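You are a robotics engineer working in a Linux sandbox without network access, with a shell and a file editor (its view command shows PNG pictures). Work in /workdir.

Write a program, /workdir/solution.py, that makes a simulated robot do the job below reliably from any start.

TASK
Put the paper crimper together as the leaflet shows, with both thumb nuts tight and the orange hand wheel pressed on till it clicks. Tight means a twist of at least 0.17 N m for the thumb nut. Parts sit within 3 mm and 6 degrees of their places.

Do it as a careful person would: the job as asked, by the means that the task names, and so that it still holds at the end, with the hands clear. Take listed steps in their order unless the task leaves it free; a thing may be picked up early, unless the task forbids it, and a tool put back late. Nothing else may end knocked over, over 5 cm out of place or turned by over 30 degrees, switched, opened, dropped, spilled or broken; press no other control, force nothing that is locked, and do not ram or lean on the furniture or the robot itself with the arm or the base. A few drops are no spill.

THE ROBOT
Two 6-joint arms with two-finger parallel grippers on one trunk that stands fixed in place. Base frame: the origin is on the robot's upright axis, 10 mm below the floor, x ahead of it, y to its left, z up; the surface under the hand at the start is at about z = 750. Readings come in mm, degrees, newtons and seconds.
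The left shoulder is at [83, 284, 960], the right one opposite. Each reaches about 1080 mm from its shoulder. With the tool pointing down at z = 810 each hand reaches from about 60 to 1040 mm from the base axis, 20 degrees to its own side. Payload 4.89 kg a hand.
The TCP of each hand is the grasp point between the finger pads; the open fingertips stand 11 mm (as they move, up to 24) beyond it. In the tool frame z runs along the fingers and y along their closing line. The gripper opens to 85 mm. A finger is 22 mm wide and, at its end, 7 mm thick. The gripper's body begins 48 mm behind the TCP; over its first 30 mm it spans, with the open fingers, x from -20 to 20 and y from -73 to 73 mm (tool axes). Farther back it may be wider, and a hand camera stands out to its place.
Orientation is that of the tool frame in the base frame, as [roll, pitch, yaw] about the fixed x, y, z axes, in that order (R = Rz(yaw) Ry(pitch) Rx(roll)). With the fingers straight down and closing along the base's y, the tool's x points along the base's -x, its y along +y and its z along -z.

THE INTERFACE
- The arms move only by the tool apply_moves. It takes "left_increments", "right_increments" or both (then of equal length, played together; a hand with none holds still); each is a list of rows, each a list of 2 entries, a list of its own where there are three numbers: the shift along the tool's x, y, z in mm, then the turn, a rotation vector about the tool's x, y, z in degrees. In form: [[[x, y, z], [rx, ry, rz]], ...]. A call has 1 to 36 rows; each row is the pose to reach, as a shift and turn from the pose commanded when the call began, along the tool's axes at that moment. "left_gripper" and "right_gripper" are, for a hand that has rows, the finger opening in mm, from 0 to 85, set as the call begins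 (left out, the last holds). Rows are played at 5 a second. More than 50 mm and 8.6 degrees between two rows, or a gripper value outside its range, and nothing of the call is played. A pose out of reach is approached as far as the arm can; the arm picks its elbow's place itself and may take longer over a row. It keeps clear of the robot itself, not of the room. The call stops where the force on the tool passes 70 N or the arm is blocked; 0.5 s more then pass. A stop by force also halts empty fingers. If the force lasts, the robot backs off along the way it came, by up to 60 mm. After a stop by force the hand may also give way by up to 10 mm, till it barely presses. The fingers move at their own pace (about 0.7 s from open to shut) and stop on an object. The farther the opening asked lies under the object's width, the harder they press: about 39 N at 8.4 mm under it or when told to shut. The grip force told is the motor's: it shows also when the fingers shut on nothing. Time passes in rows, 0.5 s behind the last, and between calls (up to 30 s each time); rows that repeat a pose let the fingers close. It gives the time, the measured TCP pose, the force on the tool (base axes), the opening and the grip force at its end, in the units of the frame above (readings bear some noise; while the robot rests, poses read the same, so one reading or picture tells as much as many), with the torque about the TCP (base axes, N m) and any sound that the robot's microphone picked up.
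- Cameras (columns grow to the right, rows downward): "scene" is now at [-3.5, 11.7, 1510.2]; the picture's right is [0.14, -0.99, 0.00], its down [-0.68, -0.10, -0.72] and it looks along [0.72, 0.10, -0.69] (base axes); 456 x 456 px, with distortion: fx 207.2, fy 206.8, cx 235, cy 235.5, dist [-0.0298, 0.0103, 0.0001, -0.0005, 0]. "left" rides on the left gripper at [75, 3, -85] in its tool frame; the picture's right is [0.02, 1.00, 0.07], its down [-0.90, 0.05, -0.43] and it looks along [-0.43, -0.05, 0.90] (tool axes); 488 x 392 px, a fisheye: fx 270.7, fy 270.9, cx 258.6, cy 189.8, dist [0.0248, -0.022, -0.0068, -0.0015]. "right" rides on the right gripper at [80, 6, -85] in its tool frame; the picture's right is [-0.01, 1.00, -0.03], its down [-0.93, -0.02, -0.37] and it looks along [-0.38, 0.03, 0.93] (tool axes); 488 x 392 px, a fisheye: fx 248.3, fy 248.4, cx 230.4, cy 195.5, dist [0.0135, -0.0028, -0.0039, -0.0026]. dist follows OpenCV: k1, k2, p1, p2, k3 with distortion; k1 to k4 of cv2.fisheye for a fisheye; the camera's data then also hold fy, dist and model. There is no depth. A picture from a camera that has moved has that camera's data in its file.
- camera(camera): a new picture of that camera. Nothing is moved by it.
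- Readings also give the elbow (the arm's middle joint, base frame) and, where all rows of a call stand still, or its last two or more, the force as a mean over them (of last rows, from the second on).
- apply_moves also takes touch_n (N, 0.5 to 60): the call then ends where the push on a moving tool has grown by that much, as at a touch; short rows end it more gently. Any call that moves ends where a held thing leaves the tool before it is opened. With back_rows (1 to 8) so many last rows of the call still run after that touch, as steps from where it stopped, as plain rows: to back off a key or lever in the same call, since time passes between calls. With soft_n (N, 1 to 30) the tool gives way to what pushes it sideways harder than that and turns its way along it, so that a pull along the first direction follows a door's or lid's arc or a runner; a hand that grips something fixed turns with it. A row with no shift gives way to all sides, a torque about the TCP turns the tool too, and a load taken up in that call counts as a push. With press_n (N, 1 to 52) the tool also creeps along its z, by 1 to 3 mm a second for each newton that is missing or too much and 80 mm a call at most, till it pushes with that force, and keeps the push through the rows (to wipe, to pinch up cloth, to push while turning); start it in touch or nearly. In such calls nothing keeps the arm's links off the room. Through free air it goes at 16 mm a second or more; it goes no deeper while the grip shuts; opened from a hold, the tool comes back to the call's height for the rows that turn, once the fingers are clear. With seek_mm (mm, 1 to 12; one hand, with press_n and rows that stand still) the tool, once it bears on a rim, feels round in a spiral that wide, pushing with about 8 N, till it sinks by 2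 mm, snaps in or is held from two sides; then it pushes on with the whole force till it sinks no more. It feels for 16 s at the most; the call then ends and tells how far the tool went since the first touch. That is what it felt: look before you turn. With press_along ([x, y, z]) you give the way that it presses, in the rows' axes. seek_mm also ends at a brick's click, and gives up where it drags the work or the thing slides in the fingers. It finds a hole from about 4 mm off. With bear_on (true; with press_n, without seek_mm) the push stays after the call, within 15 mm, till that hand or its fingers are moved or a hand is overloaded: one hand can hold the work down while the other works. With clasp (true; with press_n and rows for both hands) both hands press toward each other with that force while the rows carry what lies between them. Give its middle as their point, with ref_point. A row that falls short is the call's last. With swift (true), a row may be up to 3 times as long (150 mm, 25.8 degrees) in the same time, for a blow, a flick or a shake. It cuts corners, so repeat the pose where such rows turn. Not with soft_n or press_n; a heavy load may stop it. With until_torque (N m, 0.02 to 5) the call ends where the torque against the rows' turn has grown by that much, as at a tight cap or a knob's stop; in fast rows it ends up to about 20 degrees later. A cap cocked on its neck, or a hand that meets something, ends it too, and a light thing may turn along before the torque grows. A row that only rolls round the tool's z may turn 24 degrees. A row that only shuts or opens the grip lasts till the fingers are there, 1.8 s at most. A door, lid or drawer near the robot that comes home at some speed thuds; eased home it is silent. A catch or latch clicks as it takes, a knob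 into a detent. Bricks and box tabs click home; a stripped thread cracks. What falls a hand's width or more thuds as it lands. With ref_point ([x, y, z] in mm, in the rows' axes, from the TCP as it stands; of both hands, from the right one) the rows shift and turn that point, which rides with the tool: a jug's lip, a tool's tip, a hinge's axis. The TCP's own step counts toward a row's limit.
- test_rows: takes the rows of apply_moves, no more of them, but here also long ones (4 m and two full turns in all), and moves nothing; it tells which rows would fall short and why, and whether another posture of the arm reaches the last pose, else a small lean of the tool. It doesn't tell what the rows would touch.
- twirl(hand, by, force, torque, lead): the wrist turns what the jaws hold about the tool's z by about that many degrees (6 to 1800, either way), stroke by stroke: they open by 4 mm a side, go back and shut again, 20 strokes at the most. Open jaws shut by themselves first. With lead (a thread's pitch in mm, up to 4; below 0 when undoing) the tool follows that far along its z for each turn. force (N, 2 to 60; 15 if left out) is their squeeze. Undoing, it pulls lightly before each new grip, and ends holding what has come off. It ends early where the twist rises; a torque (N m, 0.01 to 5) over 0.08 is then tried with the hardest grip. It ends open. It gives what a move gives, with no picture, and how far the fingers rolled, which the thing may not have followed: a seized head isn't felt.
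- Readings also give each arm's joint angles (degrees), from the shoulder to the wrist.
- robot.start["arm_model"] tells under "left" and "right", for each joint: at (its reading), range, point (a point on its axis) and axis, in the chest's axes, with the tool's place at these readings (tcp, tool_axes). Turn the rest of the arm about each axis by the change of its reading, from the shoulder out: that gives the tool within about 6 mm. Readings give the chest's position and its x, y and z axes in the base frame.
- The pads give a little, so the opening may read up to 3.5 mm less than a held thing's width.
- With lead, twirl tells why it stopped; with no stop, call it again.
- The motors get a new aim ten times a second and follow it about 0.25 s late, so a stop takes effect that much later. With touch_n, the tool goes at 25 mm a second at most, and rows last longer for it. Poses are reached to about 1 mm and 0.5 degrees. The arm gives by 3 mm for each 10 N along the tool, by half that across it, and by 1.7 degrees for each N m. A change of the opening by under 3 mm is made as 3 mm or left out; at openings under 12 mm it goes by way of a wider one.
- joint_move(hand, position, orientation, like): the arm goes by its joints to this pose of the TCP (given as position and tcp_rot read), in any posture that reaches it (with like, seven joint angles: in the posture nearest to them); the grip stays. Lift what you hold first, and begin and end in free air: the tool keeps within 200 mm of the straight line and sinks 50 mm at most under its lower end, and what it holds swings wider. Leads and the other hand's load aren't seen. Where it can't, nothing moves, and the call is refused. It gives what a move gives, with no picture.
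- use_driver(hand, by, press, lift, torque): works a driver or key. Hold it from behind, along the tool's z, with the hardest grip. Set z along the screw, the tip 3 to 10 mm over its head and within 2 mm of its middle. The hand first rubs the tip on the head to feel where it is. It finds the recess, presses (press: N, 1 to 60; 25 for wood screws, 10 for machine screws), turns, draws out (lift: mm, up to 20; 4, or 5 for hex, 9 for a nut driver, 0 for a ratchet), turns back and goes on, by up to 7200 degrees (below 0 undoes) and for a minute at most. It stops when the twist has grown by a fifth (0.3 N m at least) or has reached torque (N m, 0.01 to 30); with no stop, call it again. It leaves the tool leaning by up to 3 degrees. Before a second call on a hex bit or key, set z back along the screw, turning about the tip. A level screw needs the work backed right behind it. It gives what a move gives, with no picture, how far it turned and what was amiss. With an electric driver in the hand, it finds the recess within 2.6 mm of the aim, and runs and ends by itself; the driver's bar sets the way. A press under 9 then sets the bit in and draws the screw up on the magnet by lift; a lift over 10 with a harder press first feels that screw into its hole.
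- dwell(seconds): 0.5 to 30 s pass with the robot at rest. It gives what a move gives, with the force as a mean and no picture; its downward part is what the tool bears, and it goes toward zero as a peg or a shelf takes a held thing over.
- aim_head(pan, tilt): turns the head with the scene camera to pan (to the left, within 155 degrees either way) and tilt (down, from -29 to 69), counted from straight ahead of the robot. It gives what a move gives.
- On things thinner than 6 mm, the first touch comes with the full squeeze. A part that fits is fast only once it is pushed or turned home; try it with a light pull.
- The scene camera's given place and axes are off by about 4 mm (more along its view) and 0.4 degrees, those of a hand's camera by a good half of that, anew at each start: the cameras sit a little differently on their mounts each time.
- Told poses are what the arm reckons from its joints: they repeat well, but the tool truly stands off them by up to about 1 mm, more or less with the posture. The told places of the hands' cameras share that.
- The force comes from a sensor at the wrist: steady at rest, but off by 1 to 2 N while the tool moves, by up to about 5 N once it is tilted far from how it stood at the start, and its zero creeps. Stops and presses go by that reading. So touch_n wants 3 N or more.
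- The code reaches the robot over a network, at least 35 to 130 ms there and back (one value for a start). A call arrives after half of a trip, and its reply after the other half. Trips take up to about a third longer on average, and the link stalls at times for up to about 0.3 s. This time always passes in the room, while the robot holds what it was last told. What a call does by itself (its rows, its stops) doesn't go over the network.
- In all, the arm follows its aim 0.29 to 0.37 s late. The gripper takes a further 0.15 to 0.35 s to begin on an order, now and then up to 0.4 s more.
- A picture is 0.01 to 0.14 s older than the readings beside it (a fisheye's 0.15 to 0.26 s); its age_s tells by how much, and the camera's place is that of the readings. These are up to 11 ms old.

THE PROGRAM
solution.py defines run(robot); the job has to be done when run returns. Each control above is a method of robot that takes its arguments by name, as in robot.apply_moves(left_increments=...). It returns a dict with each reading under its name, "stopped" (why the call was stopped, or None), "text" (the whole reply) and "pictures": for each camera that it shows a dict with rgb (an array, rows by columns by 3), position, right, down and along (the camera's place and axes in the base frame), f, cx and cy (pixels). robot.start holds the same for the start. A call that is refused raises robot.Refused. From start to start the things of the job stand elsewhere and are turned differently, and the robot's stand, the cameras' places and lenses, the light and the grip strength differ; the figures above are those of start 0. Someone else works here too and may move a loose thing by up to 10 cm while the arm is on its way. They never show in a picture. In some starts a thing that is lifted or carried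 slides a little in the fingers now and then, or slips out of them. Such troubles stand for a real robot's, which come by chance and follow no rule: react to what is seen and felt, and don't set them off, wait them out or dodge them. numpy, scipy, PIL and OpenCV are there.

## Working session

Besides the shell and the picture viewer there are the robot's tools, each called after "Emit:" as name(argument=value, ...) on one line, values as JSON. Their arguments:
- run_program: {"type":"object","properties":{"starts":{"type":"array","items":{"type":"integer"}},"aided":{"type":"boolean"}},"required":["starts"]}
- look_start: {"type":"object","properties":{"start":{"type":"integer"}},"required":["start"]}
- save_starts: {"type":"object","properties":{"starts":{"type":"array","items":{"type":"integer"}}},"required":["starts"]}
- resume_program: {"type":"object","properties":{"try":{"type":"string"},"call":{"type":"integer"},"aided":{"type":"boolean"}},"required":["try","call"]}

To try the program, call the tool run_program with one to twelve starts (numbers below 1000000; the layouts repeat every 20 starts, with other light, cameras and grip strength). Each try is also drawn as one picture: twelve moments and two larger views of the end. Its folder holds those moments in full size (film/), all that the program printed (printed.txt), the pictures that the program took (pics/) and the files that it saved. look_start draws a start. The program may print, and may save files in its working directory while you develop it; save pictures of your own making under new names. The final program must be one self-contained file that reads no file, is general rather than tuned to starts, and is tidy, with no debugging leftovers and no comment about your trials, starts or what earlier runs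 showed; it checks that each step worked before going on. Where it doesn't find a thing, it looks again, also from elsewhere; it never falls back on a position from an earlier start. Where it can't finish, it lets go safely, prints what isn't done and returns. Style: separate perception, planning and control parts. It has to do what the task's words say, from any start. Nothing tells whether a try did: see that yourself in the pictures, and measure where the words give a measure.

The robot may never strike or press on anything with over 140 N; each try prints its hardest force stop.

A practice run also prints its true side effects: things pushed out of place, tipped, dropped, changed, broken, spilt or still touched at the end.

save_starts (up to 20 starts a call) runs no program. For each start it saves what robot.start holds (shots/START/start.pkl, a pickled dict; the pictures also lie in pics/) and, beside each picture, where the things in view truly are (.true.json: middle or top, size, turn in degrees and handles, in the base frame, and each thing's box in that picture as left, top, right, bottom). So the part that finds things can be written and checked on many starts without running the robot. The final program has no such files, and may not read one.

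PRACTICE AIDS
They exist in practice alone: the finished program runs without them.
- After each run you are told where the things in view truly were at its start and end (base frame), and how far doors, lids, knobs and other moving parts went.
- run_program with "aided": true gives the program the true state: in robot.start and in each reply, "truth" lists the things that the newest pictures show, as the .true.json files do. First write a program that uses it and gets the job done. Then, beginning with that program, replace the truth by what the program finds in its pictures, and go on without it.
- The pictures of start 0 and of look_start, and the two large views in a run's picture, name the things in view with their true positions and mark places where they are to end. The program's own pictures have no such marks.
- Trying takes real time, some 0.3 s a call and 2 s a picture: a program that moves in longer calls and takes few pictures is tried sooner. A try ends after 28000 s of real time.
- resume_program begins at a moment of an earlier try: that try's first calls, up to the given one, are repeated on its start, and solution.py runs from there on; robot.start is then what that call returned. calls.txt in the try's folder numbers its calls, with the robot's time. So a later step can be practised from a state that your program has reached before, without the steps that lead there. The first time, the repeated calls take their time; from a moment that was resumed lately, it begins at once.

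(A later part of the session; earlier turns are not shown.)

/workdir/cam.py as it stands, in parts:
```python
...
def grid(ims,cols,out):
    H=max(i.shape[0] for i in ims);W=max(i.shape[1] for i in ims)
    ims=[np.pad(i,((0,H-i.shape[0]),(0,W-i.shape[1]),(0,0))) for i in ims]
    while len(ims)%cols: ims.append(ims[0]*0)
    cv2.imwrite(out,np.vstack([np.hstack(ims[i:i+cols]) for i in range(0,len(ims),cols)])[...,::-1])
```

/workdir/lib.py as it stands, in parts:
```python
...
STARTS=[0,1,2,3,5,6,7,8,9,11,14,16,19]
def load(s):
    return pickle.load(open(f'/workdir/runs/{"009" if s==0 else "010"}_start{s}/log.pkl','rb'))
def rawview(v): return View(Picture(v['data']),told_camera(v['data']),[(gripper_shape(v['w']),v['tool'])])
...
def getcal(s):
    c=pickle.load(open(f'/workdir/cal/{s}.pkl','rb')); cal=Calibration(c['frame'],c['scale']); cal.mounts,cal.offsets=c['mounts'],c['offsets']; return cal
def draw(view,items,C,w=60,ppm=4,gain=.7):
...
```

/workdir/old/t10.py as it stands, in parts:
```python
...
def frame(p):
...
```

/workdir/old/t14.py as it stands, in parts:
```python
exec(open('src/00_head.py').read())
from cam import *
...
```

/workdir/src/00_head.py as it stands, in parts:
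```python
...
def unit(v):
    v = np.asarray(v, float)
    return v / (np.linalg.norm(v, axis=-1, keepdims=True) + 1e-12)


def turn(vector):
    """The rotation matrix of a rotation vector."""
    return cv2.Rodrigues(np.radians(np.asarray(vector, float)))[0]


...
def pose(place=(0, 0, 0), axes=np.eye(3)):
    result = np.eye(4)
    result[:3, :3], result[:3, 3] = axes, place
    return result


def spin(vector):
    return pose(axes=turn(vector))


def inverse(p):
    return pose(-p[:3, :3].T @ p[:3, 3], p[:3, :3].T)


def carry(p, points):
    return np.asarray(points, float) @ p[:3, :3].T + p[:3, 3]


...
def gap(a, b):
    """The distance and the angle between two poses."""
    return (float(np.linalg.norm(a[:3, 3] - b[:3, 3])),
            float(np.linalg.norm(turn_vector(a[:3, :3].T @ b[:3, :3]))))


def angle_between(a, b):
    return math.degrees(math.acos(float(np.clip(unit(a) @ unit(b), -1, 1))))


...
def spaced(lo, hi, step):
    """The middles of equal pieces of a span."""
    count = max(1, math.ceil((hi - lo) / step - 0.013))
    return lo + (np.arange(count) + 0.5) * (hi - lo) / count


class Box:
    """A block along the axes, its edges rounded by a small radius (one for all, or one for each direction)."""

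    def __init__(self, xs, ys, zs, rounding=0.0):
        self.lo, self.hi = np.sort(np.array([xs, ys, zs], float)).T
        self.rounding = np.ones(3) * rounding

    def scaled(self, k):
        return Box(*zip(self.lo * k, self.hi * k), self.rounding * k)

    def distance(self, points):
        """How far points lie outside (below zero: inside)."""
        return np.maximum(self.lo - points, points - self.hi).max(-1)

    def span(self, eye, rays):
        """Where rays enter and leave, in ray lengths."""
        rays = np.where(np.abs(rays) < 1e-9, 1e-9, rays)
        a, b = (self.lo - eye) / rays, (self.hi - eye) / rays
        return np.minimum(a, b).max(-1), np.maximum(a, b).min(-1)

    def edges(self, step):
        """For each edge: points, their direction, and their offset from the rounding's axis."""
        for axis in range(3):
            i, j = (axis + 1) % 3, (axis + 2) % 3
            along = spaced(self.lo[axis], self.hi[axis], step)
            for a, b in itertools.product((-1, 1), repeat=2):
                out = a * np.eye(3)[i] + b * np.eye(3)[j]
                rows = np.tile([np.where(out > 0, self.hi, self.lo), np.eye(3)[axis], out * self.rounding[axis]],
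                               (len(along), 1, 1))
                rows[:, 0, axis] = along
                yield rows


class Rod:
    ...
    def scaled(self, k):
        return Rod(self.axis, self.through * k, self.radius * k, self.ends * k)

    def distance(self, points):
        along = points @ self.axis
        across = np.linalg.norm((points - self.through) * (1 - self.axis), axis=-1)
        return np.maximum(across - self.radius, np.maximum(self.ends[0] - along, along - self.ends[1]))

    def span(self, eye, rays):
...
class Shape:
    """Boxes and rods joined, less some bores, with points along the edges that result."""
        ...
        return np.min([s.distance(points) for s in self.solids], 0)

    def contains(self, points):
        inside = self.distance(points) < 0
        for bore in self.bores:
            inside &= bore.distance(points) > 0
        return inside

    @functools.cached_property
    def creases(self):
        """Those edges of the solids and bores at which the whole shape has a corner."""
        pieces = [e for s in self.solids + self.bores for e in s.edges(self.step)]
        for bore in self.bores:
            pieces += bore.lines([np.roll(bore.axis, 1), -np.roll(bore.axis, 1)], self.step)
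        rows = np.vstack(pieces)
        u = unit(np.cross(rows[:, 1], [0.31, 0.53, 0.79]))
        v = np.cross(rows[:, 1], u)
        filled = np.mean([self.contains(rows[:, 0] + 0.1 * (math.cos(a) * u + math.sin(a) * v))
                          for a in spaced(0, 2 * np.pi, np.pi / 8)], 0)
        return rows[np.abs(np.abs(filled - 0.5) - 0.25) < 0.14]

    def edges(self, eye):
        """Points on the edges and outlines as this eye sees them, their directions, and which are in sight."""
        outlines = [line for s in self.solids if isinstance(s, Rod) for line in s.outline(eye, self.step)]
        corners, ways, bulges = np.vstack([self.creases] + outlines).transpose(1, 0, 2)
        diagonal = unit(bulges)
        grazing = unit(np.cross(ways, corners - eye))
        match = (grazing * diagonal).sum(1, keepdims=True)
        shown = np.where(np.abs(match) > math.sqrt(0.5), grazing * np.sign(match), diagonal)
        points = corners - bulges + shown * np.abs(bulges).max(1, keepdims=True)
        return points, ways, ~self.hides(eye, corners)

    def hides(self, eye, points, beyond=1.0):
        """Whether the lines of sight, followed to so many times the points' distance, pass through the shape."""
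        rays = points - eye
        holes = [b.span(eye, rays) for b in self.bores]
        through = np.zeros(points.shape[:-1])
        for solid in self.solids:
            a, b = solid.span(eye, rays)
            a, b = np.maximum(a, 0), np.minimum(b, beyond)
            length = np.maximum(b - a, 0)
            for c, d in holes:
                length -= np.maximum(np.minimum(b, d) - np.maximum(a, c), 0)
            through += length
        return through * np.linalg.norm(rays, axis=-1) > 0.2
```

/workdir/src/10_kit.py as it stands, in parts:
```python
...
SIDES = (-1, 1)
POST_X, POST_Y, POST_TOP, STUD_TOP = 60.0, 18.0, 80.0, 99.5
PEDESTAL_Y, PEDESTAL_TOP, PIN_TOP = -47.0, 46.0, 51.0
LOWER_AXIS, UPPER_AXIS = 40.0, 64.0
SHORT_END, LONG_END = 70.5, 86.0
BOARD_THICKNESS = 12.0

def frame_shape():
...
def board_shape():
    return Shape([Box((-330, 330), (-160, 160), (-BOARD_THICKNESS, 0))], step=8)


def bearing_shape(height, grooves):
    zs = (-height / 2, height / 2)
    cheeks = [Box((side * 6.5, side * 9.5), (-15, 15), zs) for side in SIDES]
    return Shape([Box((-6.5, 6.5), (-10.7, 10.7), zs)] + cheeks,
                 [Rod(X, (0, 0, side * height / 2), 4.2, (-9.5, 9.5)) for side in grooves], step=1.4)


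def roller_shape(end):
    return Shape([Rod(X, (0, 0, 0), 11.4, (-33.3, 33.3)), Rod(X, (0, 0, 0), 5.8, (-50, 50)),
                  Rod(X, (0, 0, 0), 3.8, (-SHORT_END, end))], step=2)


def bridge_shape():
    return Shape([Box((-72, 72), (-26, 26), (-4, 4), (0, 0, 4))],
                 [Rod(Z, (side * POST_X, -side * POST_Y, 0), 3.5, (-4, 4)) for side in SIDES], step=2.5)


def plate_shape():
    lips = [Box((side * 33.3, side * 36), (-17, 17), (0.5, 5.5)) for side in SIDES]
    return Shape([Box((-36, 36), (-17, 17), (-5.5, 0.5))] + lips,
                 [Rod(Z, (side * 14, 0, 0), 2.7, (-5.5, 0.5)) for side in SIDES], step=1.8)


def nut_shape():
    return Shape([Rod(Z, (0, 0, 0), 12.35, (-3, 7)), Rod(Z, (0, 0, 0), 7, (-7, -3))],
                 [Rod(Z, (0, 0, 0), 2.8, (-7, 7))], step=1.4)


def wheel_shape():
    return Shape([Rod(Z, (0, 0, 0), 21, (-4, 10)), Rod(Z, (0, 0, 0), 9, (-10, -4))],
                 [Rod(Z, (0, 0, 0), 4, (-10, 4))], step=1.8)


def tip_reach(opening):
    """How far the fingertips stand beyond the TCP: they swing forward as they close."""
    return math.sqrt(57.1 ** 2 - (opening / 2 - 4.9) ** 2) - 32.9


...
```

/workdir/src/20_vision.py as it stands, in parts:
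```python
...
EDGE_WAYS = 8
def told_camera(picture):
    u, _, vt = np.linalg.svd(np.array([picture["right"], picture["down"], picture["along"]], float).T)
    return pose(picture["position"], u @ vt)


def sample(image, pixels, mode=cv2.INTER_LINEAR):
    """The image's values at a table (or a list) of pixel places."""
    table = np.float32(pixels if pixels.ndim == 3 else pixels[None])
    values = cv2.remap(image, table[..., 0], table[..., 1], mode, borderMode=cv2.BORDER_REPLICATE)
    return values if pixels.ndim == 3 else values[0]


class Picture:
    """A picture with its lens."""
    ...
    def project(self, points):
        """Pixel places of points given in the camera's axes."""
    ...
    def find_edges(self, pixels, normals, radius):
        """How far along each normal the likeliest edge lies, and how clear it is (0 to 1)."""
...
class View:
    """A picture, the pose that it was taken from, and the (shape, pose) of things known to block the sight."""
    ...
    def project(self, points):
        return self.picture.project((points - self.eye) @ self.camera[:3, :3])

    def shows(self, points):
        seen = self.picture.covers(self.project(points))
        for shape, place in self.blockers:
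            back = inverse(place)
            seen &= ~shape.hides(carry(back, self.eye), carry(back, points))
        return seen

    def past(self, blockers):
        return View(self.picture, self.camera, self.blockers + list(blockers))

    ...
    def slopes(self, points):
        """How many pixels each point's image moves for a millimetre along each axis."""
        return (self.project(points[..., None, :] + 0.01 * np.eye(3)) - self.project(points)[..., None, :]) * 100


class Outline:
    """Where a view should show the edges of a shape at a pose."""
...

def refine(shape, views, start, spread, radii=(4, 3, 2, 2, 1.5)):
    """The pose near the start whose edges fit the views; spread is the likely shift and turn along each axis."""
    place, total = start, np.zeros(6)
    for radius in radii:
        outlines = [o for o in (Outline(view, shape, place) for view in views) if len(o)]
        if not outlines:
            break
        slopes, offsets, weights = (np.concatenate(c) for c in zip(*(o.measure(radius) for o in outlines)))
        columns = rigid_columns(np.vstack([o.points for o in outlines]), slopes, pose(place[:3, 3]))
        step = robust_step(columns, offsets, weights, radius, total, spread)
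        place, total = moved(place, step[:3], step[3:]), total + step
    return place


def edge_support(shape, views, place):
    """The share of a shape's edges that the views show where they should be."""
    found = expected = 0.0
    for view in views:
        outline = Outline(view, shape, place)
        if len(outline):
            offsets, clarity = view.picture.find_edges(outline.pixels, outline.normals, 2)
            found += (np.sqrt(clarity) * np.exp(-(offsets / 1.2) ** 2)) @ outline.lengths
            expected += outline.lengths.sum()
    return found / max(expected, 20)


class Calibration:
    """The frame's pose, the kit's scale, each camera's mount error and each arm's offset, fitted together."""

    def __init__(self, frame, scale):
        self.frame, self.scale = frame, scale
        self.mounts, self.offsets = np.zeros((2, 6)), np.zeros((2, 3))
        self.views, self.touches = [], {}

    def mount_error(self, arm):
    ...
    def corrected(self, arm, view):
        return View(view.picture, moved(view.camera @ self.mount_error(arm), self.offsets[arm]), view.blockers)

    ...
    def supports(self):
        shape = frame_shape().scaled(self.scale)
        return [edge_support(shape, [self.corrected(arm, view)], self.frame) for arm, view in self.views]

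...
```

View /workdir/v/a.png

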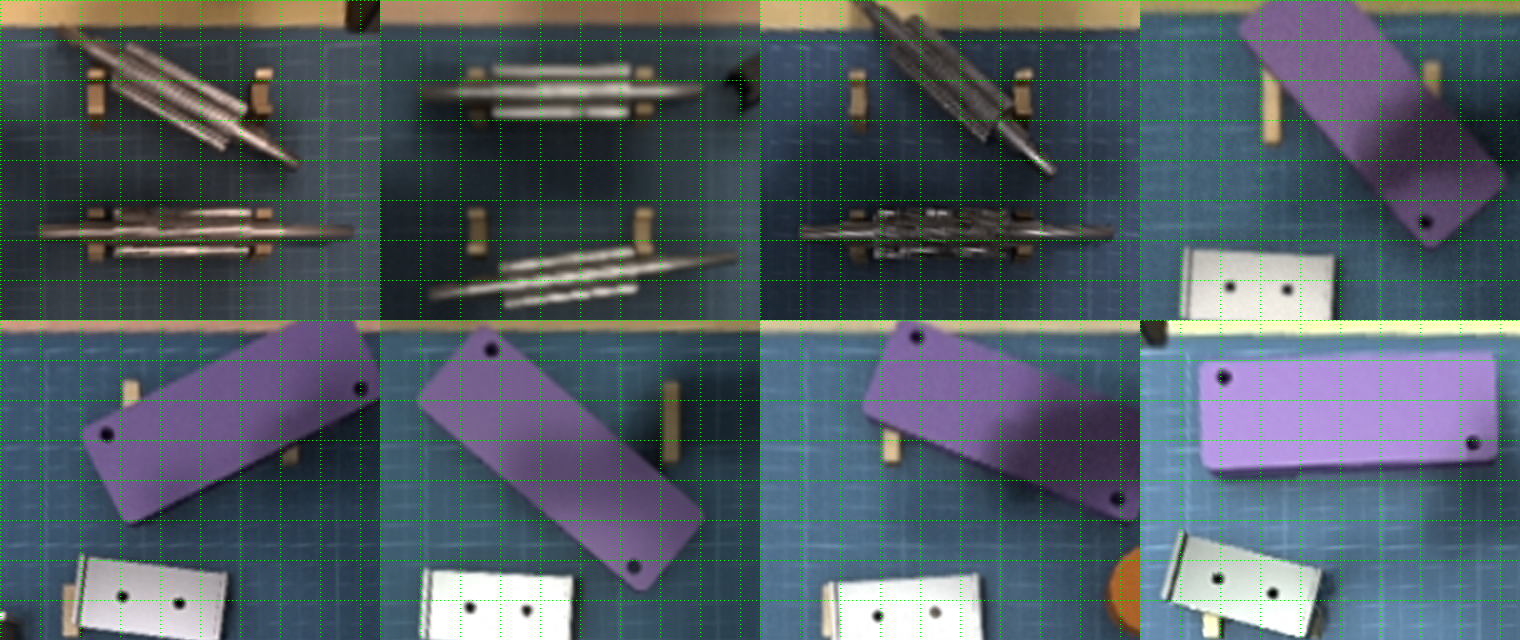

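```bash
cd /workdir && python3 - <<'E'
import re
p='src/00_head.py'; s=open(p).read()
s=s.replace('''    def edges(self, eye):
        """Points on the edges and outlines''','''    @functools.cached_property
    def skin(self):
        """Points spread over the faces and edges."""
        return np.vstack([solid.skin(2 * self.step) for solid in self.solids])

    def edges(self, eye):
        """Points on the edges and outlines''')
s=s.replace('''    def edges(self, step):
        """For each edge: points''','''    def skin(self, step):
        points = lattice(*(fenced(lo, hi, step) for lo, hi in zip(self.lo, self.hi))).reshape(-1, 3)
        return points[self.distance(points) > -1e-6]

    def edges(self, step):
        """For each edge: points''')
s=s.replace('''    def edges(self, step):
        u, v = np.roll(self.axis, 1), np.roll(self.axis, 2)
        angles = spaced(0, 2 * np.pi, min(step / self.radius, 0.4))[:, None]
        ring = np.cos(angles) * u + np.sin(angles) * v
        for end''','''    def ring(self, step):
        angles = spaced(0, 2 * np.pi, min(step / self.radius, 0.4))[:, None]
        return np.cos(angles) * np.roll(self.axis, 1) + np.sin(angles) * np.roll(self.axis, 2)

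    def skin(self, step):
        middles = self.through + fenced(*self.ends, step)[:, None] * self.axis
        return np.vstack([middles, *(middles + self.radius * way for way in self.ring(step))])

    def edges(self, step):
        ring = self.ring(step)
        for end''')
s=s.replace('''class Box:''','''def fenced(lo, hi, step):
    """The ends of equal pieces of a span."""
    return np.linspace(lo, hi, math.ceil((hi - lo) / step) + 1)


def lattice(*values):
    return np.stack(np.meshgrid(*values, indexing="ij"), -1).astype(float)


class Box:''')
old=s[s.index('        rays = points - eye\n        holes'):]
s=s.replace(old,'''        enter, leave = Box(*zip(self.lo, self.hi)).span(eye, points - eye)
        hidden = np.minimum(leave, beyond) > np.maximum(enter, 0)
        rays = points[hidden] - eye
        if len(rays):
            holes = [b.span(eye, rays) for b in self.bores]
            through = np.zeros(len(rays))
            for solid in self.solids:
                a, b = solid.span(eye, rays)
                a, b = np.maximum(a, 0), np.minimum(b, beyond)
                through += np.maximum(b - a, 0) - sum(np.maximum(np.minimum(b, d) - np.maximum(a, c), 0) for c, d in holes)
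            hidden[hidden] = through * np.linalg.norm(rays, axis=-1) > 0.2
        return hidden
'''.replace('hidden[hidden] =','hidden[hidden.copy()] ='))
open(p,'w').write(s)
p='src/10_kit.py'; s=open(p).read()
s=s.replace('''    return Shape([Box((-330, 330), (-160, 160), (-BOARD_THICKNESS, 0))], step=8)
''','''    """The board, with the rests for the rollers, the bridge and the feed plate that are part of it."""
    solids = [Box((-BOARD_HALF[0], BOARD_HALF[0]), (-BOARD_HALF[1], BOARD_HALF[1]), (-BOARD_THICKNESS, 0))]
    for x, y, apart, half, top in ((-231, 45, 42, 11, 17), (-231, 115.5, 42, 11, 17), (236, 110, 40, 21, 7), (191, 15, 25, 13, 7)):
        solids += [Box((x + side * apart - 4, x + side * apart + 4), (y - half, y + half), (0, top)) for side in SIDES]
    return Shape(solids, step=8)
''').replace("BOARD_THICKNESS = 12.0","BOARD_HALF, BOARD_THICKNESS = np.array([331.5, 160.8]), 12.0")
open(p,'w').write(s)
E
cat > t25.py <<'E'
# colour statistics at true part places
exec(open('lib.py').read())
import collections
R=collections.defaultdict(list)
for s in STARTS:
    D=load(s); cal=getcal(s); k=cal.scale
    views=[cal.corrected(v['arm'],rawview(v)).past([(frame_shape().scaled(k),cal.frame)]) for v in D['views']]
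    B=cal.frame@pose((0,-40*k,0)); bp=carry(B,lattice(fenced(-300,300,15),fenced(-140,140,15),[0]).reshape(-1,3))
    def feat(v,p):
        c=np.log(sample(v.picture.rgb,v.project(p)).astype(float)+6)
        return np.stack([c[...,0]-c[...,2],(c[...,1]-(c[...,0]+c[...,2])/2),c.mean(-1)],-1)
    bg=[np.median(feat(v,bp[v.shows(bp)]),0) for v in views]
    R['board']+=[(s,0,bg[7],bg[7]),(s,1,bg[17],bg[17])]
    for t in D['truth']:
        if t['name'] in('leaflet','blue project board','crimper frame'): continue
        p=np.array(t['centre'])+lattice(*[fenced(-6,6,3)]*2,[-2,2]).reshape(-1,3)
        for arm in(0,1):
            f=[(np.mean(feat(v,p),0),b) for v,b,vv in zip(views,bg,D['views']) if vv['arm']==arm and v.shows(p).all() and unit(v.eye-p[0])[2]>.7]
            if len(f)>=2:
                f=np.mean(f[-2:],0); R[t['name']].append((s,arm,f[0],f[0]-f[1]))
for n,r in R.items():
    a=np.array([x[2] for x in r]); b=np.array([x[3] for x in r])
    print(n.ljust(15),len(r),'abs',a.min(0),a.max(0),'rel',b.min(0),b.max(0),b.mean(0),b.std(0))
E
python3 t25.py
```

```text
board           26 abs [-0.58 -0.02  4.21] [-0.23  0.12  5.01] rel [-0.58 -0.02  4.21] [-0.23  0.12  5.01] [-0.45  0.05  4.5 ] [0.09 0.04 0.14]
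brass bearing   42 abs [0.71 0.17 3.38] [1.68 0.52 4.9 ] rel [ 1.05  0.13 -1.01] [2.13 0.46 0.31] [ 1.63  0.3  -0.22] [0.22 0.08 0.29]
white bearing   47 abs [-0.08 -0.04  4.36] [0.34 0.11 5.36] rel [ 0.46 -0.07  0.06] [0.7 0.  0.7] [ 0.55 -0.03  0.49] [0.05 0.02 0.13]
black bearing   45 abs [-0.24 -0.06  3.17] [0.24 0.08 4.67] rel [ 0.28 -0.08 -1.26] [ 0.69 -0.    0.05] [ 0.47 -0.04 -0.53] [0.07 0.02 0.28]
long roller     23 abs [-0.15 -0.06  4.24] [0.26 0.08 4.89] rel [ 0.41 -0.08 -0.17] [ 0.57 -0.01  0.36] [ 0.49 -0.05  0.03] [0.04 0.02 0.14]
short roller    21 abs [-0.14 -0.06  4.11] [0.27 0.09 4.9 ] rel [ 0.39 -0.08 -0.28] [ 0.59 -0.02  0.38] [ 0.49 -0.05  0.02] [0.05 0.02 0.19]
crimper bridge  16 abs [-0.33 -0.4   4.58] [ 0.   -0.21  5.21] rel [ 0.19 -0.39 -0.07] [ 0.36 -0.29  0.37] [ 0.27 -0.34  0.18] [0.04 0.02 0.13]
feed plate      25 abs [-0.09 -0.06  4.36] [0.3  0.09 5.28] rel [ 0.43 -0.08 -0.01] [0.61 0.   0.81] [ 0.52 -0.04  0.33] [0.04 0.02 0.28]
hand wheel      18 abs [ 0.79 -0.06  4.13] [1.9  0.34 5.11] rel [ 1.26 -0.07 -0.44] [2.2  0.28 0.59] [1.68 0.08 0.17] [0.29 0.1  0.31]
thumb nut       45 abs [0.39 0.15 3.66] [1.99 0.71 5.28] rel [ 0.8   0.1  -0.78] [2.52 0.67 0.74] [ 1.68  0.34 -0.22] [0.38 0.12 0.42]
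```

```bash
cd /workdir && cat > t26.py <<'E'
exec(open('lib.py').read())
ims=[]
for s in STARTS[:12]:
    D=load(s); d=D['scene']; v=View(Picture(d),told_camera(d))
    P=lattice(np.arange(1000,200,-4.),np.arange(700,-700,-4.),[755])[:,:,0]
    im=sample(v.picture.rgb,v.project(P)); ims.append(im)
grid(ims,4,'v/a.png')
E
python3 t26.py
```

```text
(no output)
```

View /workdir/v/a.png

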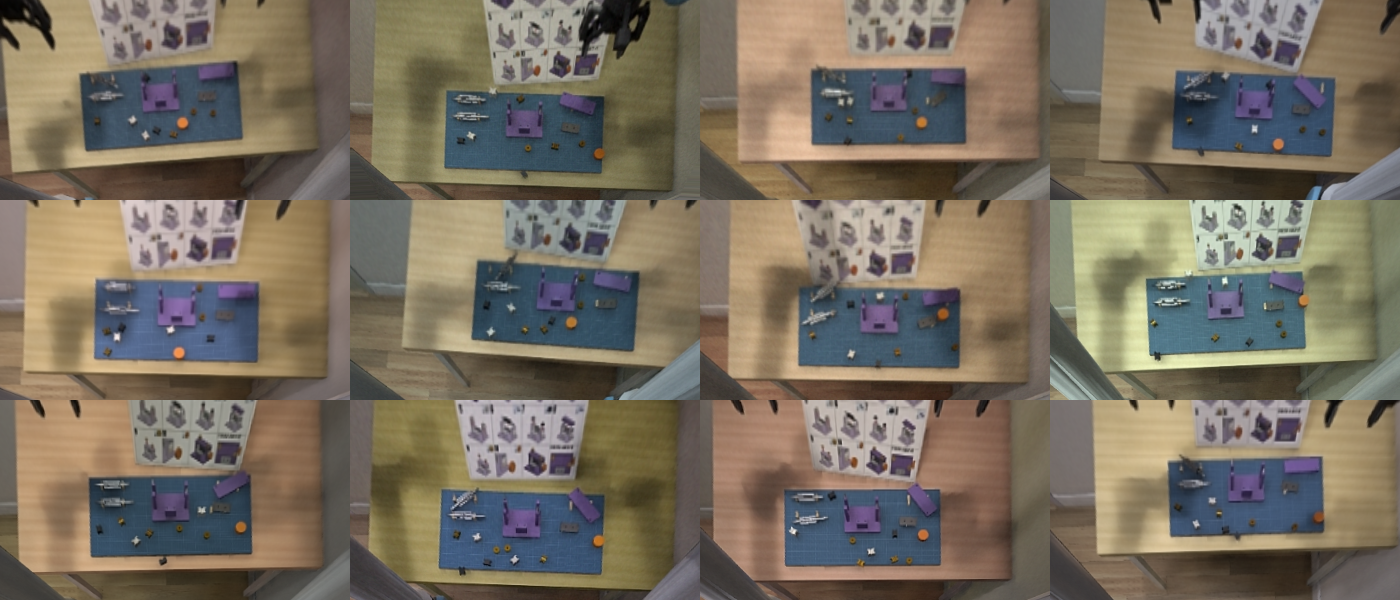

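```bash
cd /workdir && python3 - <<'E'
p='src/10_kit.py'; s=open(p).read()
s=s.replace('''def tip_reach(''','''# A colour is its warmth, greenness and lightness less those of the board; these are their spans.
GOLDEN = ((0.8, 4), (-0.2, 1), (-3, 3))
WHITE = ((0.25, 0.9), (-0.2, 0.1), (-0.15, 3))
BLACK = ((0.15, 0.8), (-0.2, 0.1), (-3, 0.2))
STEEL = ((0.2, 0.9), (-0.2, 0.15), (-3, 3))
PURPLE = ((0, 0.7), (-1, -0.17), (-3, 3))


class Kind:
    """A kind of part: its seats in the frame, the turns that leave it as it is, and the axes that may point up."""

    def __init__(self, name, shape, colour, seats, twins, ups):
        self.name, self.shape, self.colour, self.seats, self.twins = name, shape, np.array(colour), seats, twins
        self.faces = [turn(180 * X) if up[2] < 0 else turn(90 * np.cross(up, Z)) for up in ups]
        self.size = shape.hi - shape.lo
        self.long = self.size[0] > 60

    def alike(self, a, b, within):
        """Whether the part looks the same with these two sets of axes."""
        limit = 1 + 2 * math.cos(math.radians(within))
        return any(np.trace(a.T @ b @ twin[:3, :3]) > limit for twin in self.twins)


def kit(k):
    """The kinds of parts at this scale, in the leaflet's order."""
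    def seat(x, y, z, vector=0 * Z):
        return pose(k * np.array([x, y, z]), turn(vector))

    def pair(z):
        return [seat(side * POST_X, 0, z) for side in SIDES]

    def turns(axis, step):
        return [spin(angle * axis) for angle in range(0, 360, step)]

    def both(first, second):
        return [a @ b for a in first for b in second]

    half, sides = turns(Z, 180), (Z, X, Y, -Z)
    rows = [("feed plate", plate_shape(), STEEL, [seat(0, PEDESTAL_Y, PEDESTAL_TOP + 5.5)], half, (Z, -Z)),
            ("brass bearing", bearing_shape(14, [1]), GOLDEN, pair(LOWER_AXIS - 7), half, sides),
            ("long roller", roller_shape(LONG_END), STEEL, [seat(0, 0, LOWER_AXIS)], turns(X, 15), [Z]),
            ("white bearing", bearing_shape(24, SIDES), WHITE, pair(LOWER_AXIS + 12), both(half, turns(X, 180)), sides[:3]),
            ("short roller", roller_shape(SHORT_END), STEEL, [seat(0, 0, UPPER_AXIS)], both(half, turns(X, 15)), [Z]),
            ("black bearing", bearing_shape(16, [-1]), BLACK, pair(UPPER_AXIS + 8), half, sides),
            ("bridge", bridge_shape(), PURPLE, [seat(0, 0, POST_TOP + 4.3)], half, (Z, -Z)),
            ("thumb nut", nut_shape(), GOLDEN, [seat(side * POST_X, -side * POST_Y, POST_TOP + 15.7) for side in SIDES],
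             turns(Z, 15), (Z, X, -Z)),
            ("hand wheel", wheel_shape(), GOLDEN, [seat(LONG_END - 4.5, 0, LOWER_AXIS, 90 * Y)], turns(Z, 15), (Z, X, -Z))]
    return {name: Kind(name, shape.scaled(k), *rest) for name, shape, *rest in rows}


def tip_reach(''')
open(p,'w').write(s)
p='src/20_vision.py'; s=open(p).read()
s=s.replace('''    @functools.cached_property
    def edge_maps(self):''','''    @functools.cached_property
    def tints(self):
        """Each pixel's warmth, greenness and lightness."""
        logs = np.log(cv2.GaussianBlur(self.rgb.astype(np.float32), (0, 0), 1.0) + 6)
        return logs @ np.float32([[1, 0, -1], [-0.5, 1, -0.5], [1 / 3] * 3]).T

    @functools.cached_property
    def edge_maps(self):''')
s=s.replace('''    def past(self, blockers):''','''    def tints(self, points):
        return sample(self.picture.tints, self.project(points))

    def past(self, blockers):''')
old=s[s.index('def edge_support'):s.index('class Calibration')]
s=s.replace(old,'''class Fit:
    """How well the views bear out a pose: support is the share of its edges found, evidence grows with their number."""

    def __init__(self, shape, views, place):
        found = expected = 0.0
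        for view in views:
            outline = Outline(view, shape, place)
            if len(outline):
                offsets, clarity = view.picture.find_edges(outline.pixels, outline.normals, 2)
                found += (np.sqrt(clarity) * np.exp(-(offsets / 1.2) ** 2)) @ outline.lengths
                expected += outline.lengths.sum()
        self.pose, self.support, self.evidence = place, found / max(expected, 20), found - 0.45 * expected


def match(shape, views, trials, spread, keep=3):
    """The best fit among trials, each of them some axes and a cluster of places."""
    ranked = []
    for axes, places in trials:
        middle, scores, expected = places.mean(0), np.zeros(len(places)), 20.0
        for view in views:
            outline = Outline(view, shape, pose(middle, axes))
            maps = view.picture.edge_maps
            pixels = outline.pixels[:, None] + (places - middle) @ view.slopes(outline.points)
            columns, rows = np.clip(np.rint(pixels).astype(int), 0, np.array(maps.shape[:0:-1]) - 1).T
            ways = np.rint(np.arctan2(*outline.normals.T[::-1]) / np.pi * EDGE_WAYS).astype(int) % EDGE_WAYS
            scores += maps[ways, rows, columns] @ outline.lengths
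            expected += outline.lengths.sum()
        ranked.append((scores.max() / expected, pose(places[scores.argmax()], axes)))
    ranked.sort(key=lambda entry: -entry[0])
    fits = [Fit(shape, views, refine(shape, views, place, spread)) for _, place in ranked[:keep]]
    return max(fits, key=lambda fit: fit.evidence)


''')
s=s.replace("return [edge_support(shape, [self.corrected(arm, view)], self.frame) for","return [Fit(shape, [self.corrected(arm, view)], self.frame).support for")
s=s.replace("radii=(4, 3, 2, 2, 1.5)","radii=(3, 3, 2, 2, 1.5)")
open(p,'w').write(s)
E
cat > src/30_bench.py <<'E'


# ======================================================================================
# Perception: what lies where
# ======================================================================================

CELL = 2.5
LEVEL = [5, 5, 0.01, 0.01, 0.01, 5]
FREE = [4, 4, 3, 6, 6, 8]
LEAST_SUPPORT = 0.5


def largest_patch(mask, points):
    """The rectangle round the mask's largest patch: its pose (x along it, toward the right) and its sides."""
    count, labels, stats, _ = cv2.connectedComponentsWithStats(np.uint8(ndimage.binary_opening(mask, iterations=2)))
    if count < 2:
        return None, (0, 0)
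    patch = points[labels == 1 + stats[1:, cv2.CC_STAT_AREA].argmax()]
    middle, sides, angle = cv2.minAreaRect(np.float32(patch[:, :2]))
    yaw = (angle + 90 * (sides[1] > sides[0])) % 180 - 180
    return pose([*middle, patch[0, 2]], turn(yaw * Z)), sorted(sides, reverse=True)


def rough_layout(view, height):
    """The blue board's and the purple frame's rough poses from the head's picture, if it shows them."""
    points = lattice(np.arange(150, 1100, 4), np.arange(-800, 800, 4), [height])[:, :, 0]
    tints = view.tints(points)
    board, sides = largest_patch((tints[..., 0] < -0.15) & view.shows(points), points)
    if not (520 < sides[0] < 760 and 240 < sides[1] < 420):
        return None
    on_board = (np.abs(carry(inverse(board), points)[..., :2]) < np.array(sides) / 2).all(-1)
    frame, _ = largest_patch(on_board & (tints[..., 1] < np.median(tints[on_board, 1]) + PURPLE[1][1]), points)
    return None if frame is None else (board, frame)


def find_frame(views, near, scales, lifts, shape_at):
    """The frame's fit and scale, sought round a place: first by its colour, then by its edges."""
    points = near + lattice(np.arange(-200, 200, CELL), np.arange(-200, 200, CELL), [10])[:, :, 0]
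    purple = seen = 0
    for view in views:
        shown, greenness = view.shows(points), view.tints(points)[..., 1]
        if shown.any():
            purple, seen = purple + shown * (greenness < np.median(greenness[shown]) + PURPLE[1][1]), seen + shown
    base, _ = largest_patch(ndimage.binary_closing(purple > 0.6 * seen, iterations=2), points)
    if base is None:
        return None, None
    shifts = lattice(fenced(-10, 10, 2), fenced(-10, 10, 2), np.array(lifts) - 10).reshape(-1, 3)
    turned = [base @ spin((flip + angle) * Z) for flip in (0, 180) for angle in fenced(-6, 6, 2)]
    spread = [5, 5, np.ptp(lifts) + 0.01, 0.01, 0.01, 5]
    fits = [(match(shape_at(k), views, [(p[:3, :3], carry(p, 14 * k * Y) + shifts) for p in turned], spread, 1), k)
            for k in scales]
    return max(fits, key=lambda entry: entry[0].support)


class Part:
    def __init__(self, kind, place):
        self.kind, self.pose = kind, place

    @property
    def place(self):
        return self.pose[:3, 3]

    @property
    def body(self):
        return self.kind.shape, self.pose


class Clutter:
    """A map from above of what stands out in colour from both the board and the table."""

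    def __init__(self, bench, views):
        local = lattice(np.arange(-480, 480, CELL), np.arange(-230, 260, CELL), [0])[:, :, 0]
        self.points = carry(bench.board, local)
        self.points[..., 2] = bench.floor(self.points) + 7
        outside = bench.past_edge(self.points)
        total, weights = 0.0, 0.3
        for view in views:
            steepness = unit(view.eye - self.points)[..., 2]
            shown = steepness > 0.5
            shown[shown.copy()] = view.shows(self.points[shown])
            tints = view.tints(self.points) * np.float32([1, 1.5, 0.3])
            grounds = [tints[shown & ground] for ground in (outside < -10, (outside > 10) & (outside < 40))]
            gaps = [np.linalg.norm(tints - np.median(ground, 0), axis=-1) for ground in grounds if len(ground) > 50]
            if gaps:
                total = total + shown * steepness ** 2 * np.clip((np.min(gaps, 0) - 0.12) / 0.2, 0, 1)
                weights = weights + shown * steepness ** 2
        self.level = np.float32(total / weights * np.ones(outside.shape))

    def erase(self, shape, place):
        local, eye = carry(inverse(place), self.points), carry(inverse(place), place[:3, 3] + 1e4 * Z)
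        self.level[ndimage.binary_dilation(shape.hides(eye, local, 1.01), iterations=2)] = 0

    def seeds(self, kind):
        """Places and yaws at which a patch has about this kind's size, the likeliest first."""
        half = np.array([33, 11]) if "roller" in kind.name else kind.size[:2] / 2
        span = np.arange(-math.ceil(half.max() / CELL) - 5, math.ceil(half.max() / CELL) + 6) * CELL
        cells = lattice(span, span, [0])[:, :, 0]
        yaws, responses = np.arange(0, 180, 6 if kind.long else 180), []
        for yaw in yaws:
            local = np.abs(cells @ turn(yaw * Z))[..., :2]
            outside = (local - half).max(-1) if kind.long else np.linalg.norm(local, axis=-1) - half.mean()
            core, rim = outside < -1, (outside > 5) & (outside < 11)
            responses.append(cv2.filter2D(self.level, -1, np.float32(core / core.sum() - 0.7 * rim / rim.sum())))
        best, ways = np.max(responses, 0), np.argmax(responses, 0)
        peaks = (best > 0.35) & (best == ndimage.maximum_filter(best, 9))
        return [(self.points[peaks][i], yaws[ways[peaks][i]]) for i in np.argsort(-best[peaks])]


class Bench:
    """What is known of the board, the frame with the parts fitted so far, and the loose parts."""

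    def __init__(self, board, frame, scale):
        self.board, self.frame, self.scale = board, frame, scale
        self.kinds = kit(scale)
        self.board_shape, self.frame_shape = board_shape().scaled(scale), frame_shape().scaled(scale)
        self.loose, self.fitted = [], []

    def assembly(self):
        return [(self.frame_shape, self.frame)] + [(kind.shape, self.frame @ seat) for kind, seat in self.fitted]

    def bodies(self, but=None):
        return self.assembly() + [part.body for part in self.loose if part is not but]

    def missing(self, kind):
        known = [part.kind for part in self.loose] + [fitted for fitted, _ in self.fitted]
        return len(kind.seats) - known.count(kind)

    def past_edge(self, points):
        """How far points lie outside the board, seen from above."""
        return (np.abs(carry(inverse(self.board), points)[..., :2]) - BOARD_HALF * self.scale).max(-1)

    def floor(self, points):
        return self.board[2, 3] - (self.past_edge(points) > 0) * BOARD_THICKNESS * self.scale

    def resting(self, shape, axes, places):
        """The places, each at the height where the shape touches the board or the table."""
        skin = shape.skin @ axes.T
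        return np.c_[places[:, :2], (self.floor(places[:, None] + skin) - skin[:, 2]).max(1)]

    def best_views(self, views, place, part=None):
        """The nearest views that show a place, with all else that is known as blocking their sight."""
        views = [view.past(self.bodies(part)) for view in views if unit(view.eye - place)[2] > 0.45]
        probes = place + lattice((-8, 8), (-8, 8), [6]).reshape(-1, 3)
        views = [view for view in views if view.shows(probes).mean() > 0.4]
        return sorted(views, key=lambda view: np.linalg.norm(view.eye - place))[:4]

    def has_colour(self, colour, views, place):
        probes = place + lattice(*[fenced(-6, 6, 3)] * 2, (-2, 2)).reshape(-1, 3)
        board = carry(self.board, lattice(fenced(-300, 300, 30), fenced(-140, 140, 20), [0]).reshape(-1, 3))
        tints = [view.tints(probes).mean(0) - np.median(view.tints(board[shown]), 0)
                 for view in views if (shown := view.shows(board)).any()]
        return bool(tints) and ((colour[:, 0] < np.mean(tints, 0)) & (np.mean(tints, 0) < colour[:, 1])).all()

    def update(self, views):
        """Checks the loose parts that the views show, and seeks those that are missing."""
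        for part in list(self.loose):
            own = self.best_views(views, part.place, part)
            if len(own) > 1:
                fit = Fit(part.kind.shape, own, refine(part.kind.shape, own, part.pose, FREE))
                if fit.support > LEAST_SUPPORT and gap(fit.pose, part.pose)[0] < 2.5:
                    part.pose = fit.pose
                else:
                    self.loose.remove(part)
        wanted = sorted(filter(self.missing, self.kinds.values()), key=lambda kind: -kind.size[0] * kind.size[1])
        if wanted:
            clutter = Clutter(self, [view.past(self.assembly()) for view in views])
            for part in self.loose:
                clutter.erase(*part.body)
            for thorough in (False, True):
                for kind in wanted:
                    self._seek(kind, views, clutter, thorough)

    def _seek(self, kind, views, clutter, thorough):
        for seed, yaw in clutter.seeds(kind)[:5 if kind.long else 14] if self.missing(kind) else ():
            own = self.best_views(views, seed)
            if not self.missing(kind) or len(own) < 2 or not self.has_colour(kind.colour, own, seed):
                continue
            fit = match(kind.shape, own, self._trials(kind, seed, yaw, thorough), FREE)
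            fit = self._right_way_round(kind, own, fit)
            log(kind.name, seed, thorough, fit)
            if fit.support > (LEAST_SUPPORT if thorough or "roller" in kind.name else 0.68):
                self.loose.append(Part(kind, fit.pose))
                clutter.erase(kind.shape, fit.pose)

    def _trials(self, kind, seed, yaw, thorough):
        """The ways in which the part may lie near the seed; thorough ones are also on other faces and on things."""
        yaws = [yaw + end + d for end in (0, 180) for d in fenced(-6, 6, 2)] if kind.long else range(0, 360, 15)
        level = []
        for face, angle in itertools.product(kind.faces if thorough else kind.faces[:1], yaws):
            axes = self.board[:3, :3] @ turn(angle * Z) @ face
            if not any(kind.alike(axes, other, 1) for other in level):
                level.append(axes)
        leans = [0 * Z]
        if not kind.long and abs(self.past_edge(seed) - 4) < 12:
            outward = unit([self.past_edge(seed + axis) - self.past_edge(seed) for axis in (X, Y, Z)])
            leans += [angle * np.cross(Z, outward) for angle in (14, 28, 42)]
        span = fenced(-10, 10, 2) if kind.long else fenced(-6, 6, 1.5)
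        places = seed + lattice(span, span, [0]).reshape(-1, 3)
        lifts = fenced(0, 15 if thorough else 7.5 * kind.long, 2.5)
        for lean, axes in itertools.product(leans, level):
            low = self.resting(kind.shape, turn(lean) @ axes, places)
            yield turn(lean) @ axes, np.vstack([low + lift * Z for lift in lifts])

    def _right_way_round(self, kind, views, fit):
        """Parts look much the same upside down or end for end, so both ways are tried."""
        other = fit.pose @ spin(180 * Y)
        if kind.alike(fit.pose[:3, :3], other[:3, :3], 1):
            return fit
        return max(fit, Fit(kind.shape, views, refine(kind.shape, views, other, FREE)), key=lambda f: f.evidence)
E
cat >> lib.py <<'E'
def truthpose_err(part,T,k):
    c=carry(part.pose,(part.kind.shape.lo+part.kind.shape.hi)/2)
    t=min([t for t in T if t['name'] not in('leaflet','blue project board')],key=lambda t:np.linalg.norm(c-t['centre']))
    return t,np.linalg.norm(c-t['centre'])
E
cat > t27.py <<'E'
exec(open('lib.py').read())
for s in map(int,sys.argv[1:]):
    D=load(s); cal=getcal(s); k=cal.scale; t0=time.time()
    views=[cal.corrected(v['arm'],rawview(v)) for v in D['views']]
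    b=Bench(cal.frame@pose((0,-40.4*k,0)),cal.frame,k)
    def log(n,seed,th,fit):
        t,d=truthpose_err(Part(b.kinds[n],fit.pose),D['truth'],k)
        print(s,n.ljust(14),int(th),'sup %.2f ev %4.0f'%(fit.support,fit.evidence),'->',t['name'].ljust(14),'d %.1f'%d,'tilt %.0f/%d'%(angle_between(fit.pose[:3,2],Z),t['tilt']),'t %.1f'%(time.time()-t0))
    b.update(views)
E
python3 t27.py 1
```

```text
1 bridge         0 sup 0.78 ev  259 -> crimper bridge d 1.1 tilt 1/0 t 1.9
1 long roller    0 sup 0.35 ev  -82 -> feed plate     d 11.8 tilt 1/0 t 2.7
1 long roller    0 sup 0.64 ev  146 -> long roller    d 2.4 tilt 2/90 t 3.4
1 short roller   0 sup 0.36 ev  -70 -> feed plate     d 8.0 tilt 1/0 t 3.8
1 short roller   0 sup 0.72 ev  179 -> short roller   d 1.6 tilt 0/90 t 4.2
1 feed plate     0 sup 0.81 ev  358 -> feed plate     d 0.6 tilt 1/0 t 4.6
1 hand wheel     0 sup 0.87 ev  177 -> hand wheel     d 0.8 tilt 0/0 t 4.8
1 thumb nut      0 sup 0.86 ev  147 -> thumb nut      d 1.2 tilt 2/0 t 5.0
1 thumb nut      0 sup 0.90 ev  179 -> thumb nut      d 0.8 tilt 1/0 t 5.2
1 brass bearing  0 sup 0.86 ev  275 -> brass bearing  d 0.5 tilt 0/0 t 5.5
1 brass bearing  0 sup 0.90 ev  278 -> brass bearing  d 0.9 tilt 2/0 t 6.0
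1 white bearing  0 sup 0.80 ev  273 -> white bearing  d 0.5 tilt 2/0 t 6.4
1 white bearing  0 sup 0.80 ev  271 -> white bearing  d 0.7 tilt 0/0 t 6.8
1 black bearing  0 sup 0.81 ev  199 -> black bearing  d 0.8 tilt 2/0 t 7.3
1 black bearing  0 sup 0.79 ev  166 -> black bearing  d 0.5 tilt 21/24 t 7.6
```

```bash
cd /workdir && (OMP_NUM_THREADS=1 python3 t27.py 0 2 3 5 6 7 > o1.txt & OMP_NUM_THREADS=1 python3 t27.py 8 9 11 14 16 19 > o2.txt; wait); cat o1.txt o2.txt | awk '{n[$1]++} /roller/ || !/ 0 sup 0.(7[3-9]|[89]).* d [01]\.. tilt [012]\/0/ {print} END{for(k in n) printf "%s:%d ",k,n[k]}' | grep -v "roller.*feed plate"
```

```text
0 long roller    0 sup 0.61 ev  107 -> long roller    d 1.7 tilt 0/90 t 3.4
0 short roller   0 sup 0.49 ev   27 -> short roller   d 10.8 tilt 2/90 t 4.2
0 short roller   0 sup 0.41 ev  -24 -> short roller   d 103.1 tilt 1/90 t 4.6
0 short roller   0 sup 0.39 ev  -40 -> crimper bridge d 118.2 tilt 1/0 t 4.9
0 short roller   1 sup 0.49 ev   27 -> short roller   d 10.8 tilt 2/90 t 8.9
0 short roller   1 sup 0.36 ev  -54 -> short roller   d 97.4 tilt 2/90 t 9.3
0 short roller   1 sup 0.39 ev  -40 -> crimper bridge d 118.2 tilt 1/0 t 9.7
0 short roller   1 sup 0.41 ev  -27 -> black bearing  d 93.1 tilt 1/0 t 10.2
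0 short roller   1 sup 0.40 ev  -39 -> black bearing  d 95.2 tilt 1/0 t 10.6
2 long roller    0 sup 0.56 ev   82 -> long roller    d 11.4 tilt 5/90 t 2.5
2 short roller   0 sup 0.45 ev   -1 -> short roller   d 20.6 tilt 2/90 t 3.4
2 short roller   0 sup 0.53 ev   58 -> short roller   d 1.2 tilt 1/90 t 3.8
2 feed plate     0 sup 0.74 ev  302 -> feed plate     d 0.8 tilt 3/0 t 4.2
2 thumb nut      0 sup 0.46 ev    4 -> brass bearing  d 5.6 tilt 174/0 t 4.7
3 bridge         0 sup 0.83 ev  374 -> crimper bridge d 0.9 tilt 4/4 t 1.8
3 long roller    0 sup 0.56 ev   73 -> long roller    d 5.9 tilt 0/90 t 3.3
3 short roller   0 sup 0.39 ev  -35 -> white bearing  d 143.6 tilt 2/0 t 4.1
3 short roller   0 sup 0.44 ev   -4 -> black bearing  d 112.1 tilt 6/0 t 4.5
3 short roller   0 sup 0.65 ev  126 -> short roller   d 0.5 tilt 1/90 t 4.8
3 black bearing  0 sup 0.82 ev  237 -> black bearing  d 0.7 tilt 30/31 t 8.7
5 long roller    0 sup 0.66 ev  162 -> long roller    d 1.4 tilt 1/90 t 2.6
5 short roller   0 sup 0.57 ev   84 -> short roller   d 10.8 tilt 4/90 t 3.1
5 brass bearing  0 sup 0.77 ev  197 -> brass bearing  d 0.6 tilt 4/0 t 4.6
5 brass bearing  0 sup 0.79 ev  223 -> brass bearing  d 0.9 tilt 5/0 t 4.9
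6 long roller    0 sup 0.52 ev   46 -> long roller    d 1.2 tilt 3/90 t 2.5
6 short roller   0 sup 0.26 ev -114 -> white bearing  d 19.2 tilt 0/0 t 3.4
6 short roller   0 sup 0.42 ev  -17 -> thumb nut      d 109.8 tilt 0/0 t 3.8
6 short roller   0 sup 0.19 ev -120 -> short roller   d 132.8 tilt 0/90 t 4.1
6 thumb nut      0 sup 0.81 ev  144 -> thumb nut      d 0.4 tilt 3/0 t 5.0
6 short roller   1 sup 0.43 ev  -12 -> thumb nut      d 124.4 tilt 2/0 t 8.0
6 short roller   1 sup 0.19 ev -118 -> short roller   d 133.5 tilt 0/90 t 8.4
6 short roller   1 sup 0.40 ev  -28 -> short roller   d 22.1 tilt 2/90 t 8.8
6 short roller   1 sup 0.38 ev  -41 -> short roller   d 110.4 tilt 1/90 t 9.3
6 short roller   1 sup 0.50 ev   36 -> thumb nut      d 94.1 tilt 1/0 t 9.7
7 long roller    0 sup 0.67 ev  174 -> long roller    d 0.8 tilt 1/88 t 2.7
7 short roller   0 sup 0.55 ev   70 -> short roller   d 19.7 tilt 4/90 t 3.5
7 thumb nut      0 sup 0.44 ev   -3 -> brass bearing  d 6.9 tilt 10/0 t 4.5
7 white bearing  0 sup 0.88 ev  307 -> white bearing  d 2.5 tilt 0/0 t 6.4
8 long roller    0 sup 0.57 ev   76 -> long roller    d 1.2 tilt 1/90 t 2.8
8 short roller   0 sup 0.57 ev   68 -> short roller   d 13.2 tilt 1/90 t 3.7
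8 hand wheel     0 sup 0.32 ev  -51 -> thumb nut      d 9.6 tilt 15/0 t 4.3
8 hand wheel     0 sup 0.23 ev  -94 -> brass bearing  d 7.4 tilt 5/0 t 4.5
8 thumb nut      0 sup 0.46 ev    6 -> brass bearing  d 8.7 tilt 14/0 t 4.7
8 black bearing  0 sup 0.75 ev  167 -> black bearing  d 1.2 tilt 40/41 t 7.9
9 long roller    0 sup 0.52 ev   50 -> long roller    d 0.9 tilt 0/90 t 2.5
9 short roller   0 sup 0.54 ev   54 -> short roller   d 12.3 tilt 3/90 t 3.0
9 black bearing  0 sup 0.82 ev  223 -> black bearing  d 1.0 tilt 3/0 t 6.4
9 black bearing  0 sup 0.60 ev   89 -> black bearing  d 0.7 tilt 8/90 t 6.7
9 black bearing  0 sup 0.33 ev  -70 -> thumb nut      d 145.5 tilt 1/0 t 7.2
9 black bearing  1 sup 0.87 ev  276 -> black bearing  d 0.6 tilt 90/90 t 8.8
11 long roller    0 sup 0.51 ev   41 -> long roller    d 8.9 tilt 177/90 t 2.1
11 short roller   0 sup 0.25 ev -107 -> short roller   d 35.5 tilt 1/90 t 3.0
11 short roller   0 sup 0.26 ev -120 -> white bearing  d 24.0 tilt 2/0 t 3.3
11 hand wheel     0 sup 0.32 ev  -54 -> brass bearing  d 12.7 tilt 13/0 t 3.9
11 brass bearing  0 sup 0.84 ev  267 -> brass bearing  d 0.6 tilt 3/0 t 5.1
11 black bearing  0 sup 0.75 ev  191 -> black bearing  d 1.0 tilt 37/36 t 6.8
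11 short roller   1 sup 0.25 ev -107 -> short roller   d 35.5 tilt 1/90 t 7.7
11 short roller   1 sup 0.35 ev  -60 -> short roller   d 26.2 tilt 2/90 t 8.1
11 short roller   1 sup 0.42 ev  -18 -> crimper bridge d 152.1 tilt 2/0 t 8.5
14 bridge         0 sup 0.79 ev  335 -> crimper bridge d 0.9 tilt 6/5 t 1.8
14 long roller    0 sup 0.58 ev  105 -> long roller    d 2.5 tilt 0/90 t 2.6
14 short roller   0 sup 0.55 ev   69 -> short roller   d 14.7 tilt 5/90 t 3.5
14 brass bearing  0 sup 0.81 ev  183 -> brass bearing  d 0.9 tilt 3/0 t 5.0
14 brass bearing  0 sup 0.72 ev  183 -> brass bearing  d 0.6 tilt 2/0 t 5.7
14 white bearing  0 sup 0.69 ev  186 -> white bearing  d 0.4 tilt 3/0 t 6.1
14 white bearing  0 sup 0.72 ev  213 -> white bearing  d 1.2 tilt 4/0 t 6.5
14 black bearing  0 sup 0.79 ev  218 -> black bearing  d 0.9 tilt 3/0 t 7.3
16 long roller    0 sup 0.60 ev   93 -> long roller    d 3.9 tilt 0/90 t 2.5
16 short roller   0 sup 0.75 ev  197 -> short roller   d 1.3 tilt 0/90 t 3.2
16 thumb nut      0 sup 0.52 ev   28 -> brass bearing  d 6.6 tilt 17/0 t 4.3
16 black bearing  0 sup 0.73 ev  174 -> black bearing  d 1.0 tilt 31/30 t 7.1
19 long roller    0 sup 0.67 ev  171 -> long roller    d 0.8 tilt 0/90 t 2.7
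19 short roller   0 sup 0.49 ev   24 -> short roller   d 11.3 tilt 2/90 t 3.5
19 short roller   0 sup 0.30 ev -111 -> white bearing  d 10.8 tilt 0/0 t 4.0
19 short roller   0 sup 0.33 ev  -47 -> brass bearing  d 23.5 tilt 1/0 t 4.2
19 hand wheel     0 sup 0.42 ev   -9 -> brass bearing  d 8.7 tilt 6/0 t 4.7
19 hand wheel     0 sup 0.33 ev  -44 -> brass bearing  d 10.7 tilt 8/0 t 4.8
19 hand wheel     0 sup 0.91 ev  170 -> hand wheel     d 1.3 tilt 20/19 t 5.0
19 thumb nut      0 sup 0.49 ev   24 -> brass bearing  d 4.6 tilt 159/0 t 5.2
19 short roller   1 sup 0.51 ev   31 -> short roller   d 14.0 tilt 2/90 t 8.3
0:22 2:16 3:17 5:13 6:21 7:15 8:17 9:15 11:18 14:14 16:15 19:20 
```

```bash
cd /workdir && cat > t28.py <<'E'
exec(open('lib.py').read())
ims=[]
for s in[2,6,8,11,14,16]:
    D=load(s); cal=getcal(s); k=cal.scale
    views=[cal.corrected(v['arm'],rawview(v)) for v in D['views']]
    for t in D['truth']:
        if 'roller' in t['name']:
            for i in(9,8): ims.append(draw(views[i],[],np.array(t['centre']),(180,80),2.2))
grid(ims,4,'v/a.png')
E
python3 t28.py
```

```text
(no output)
```

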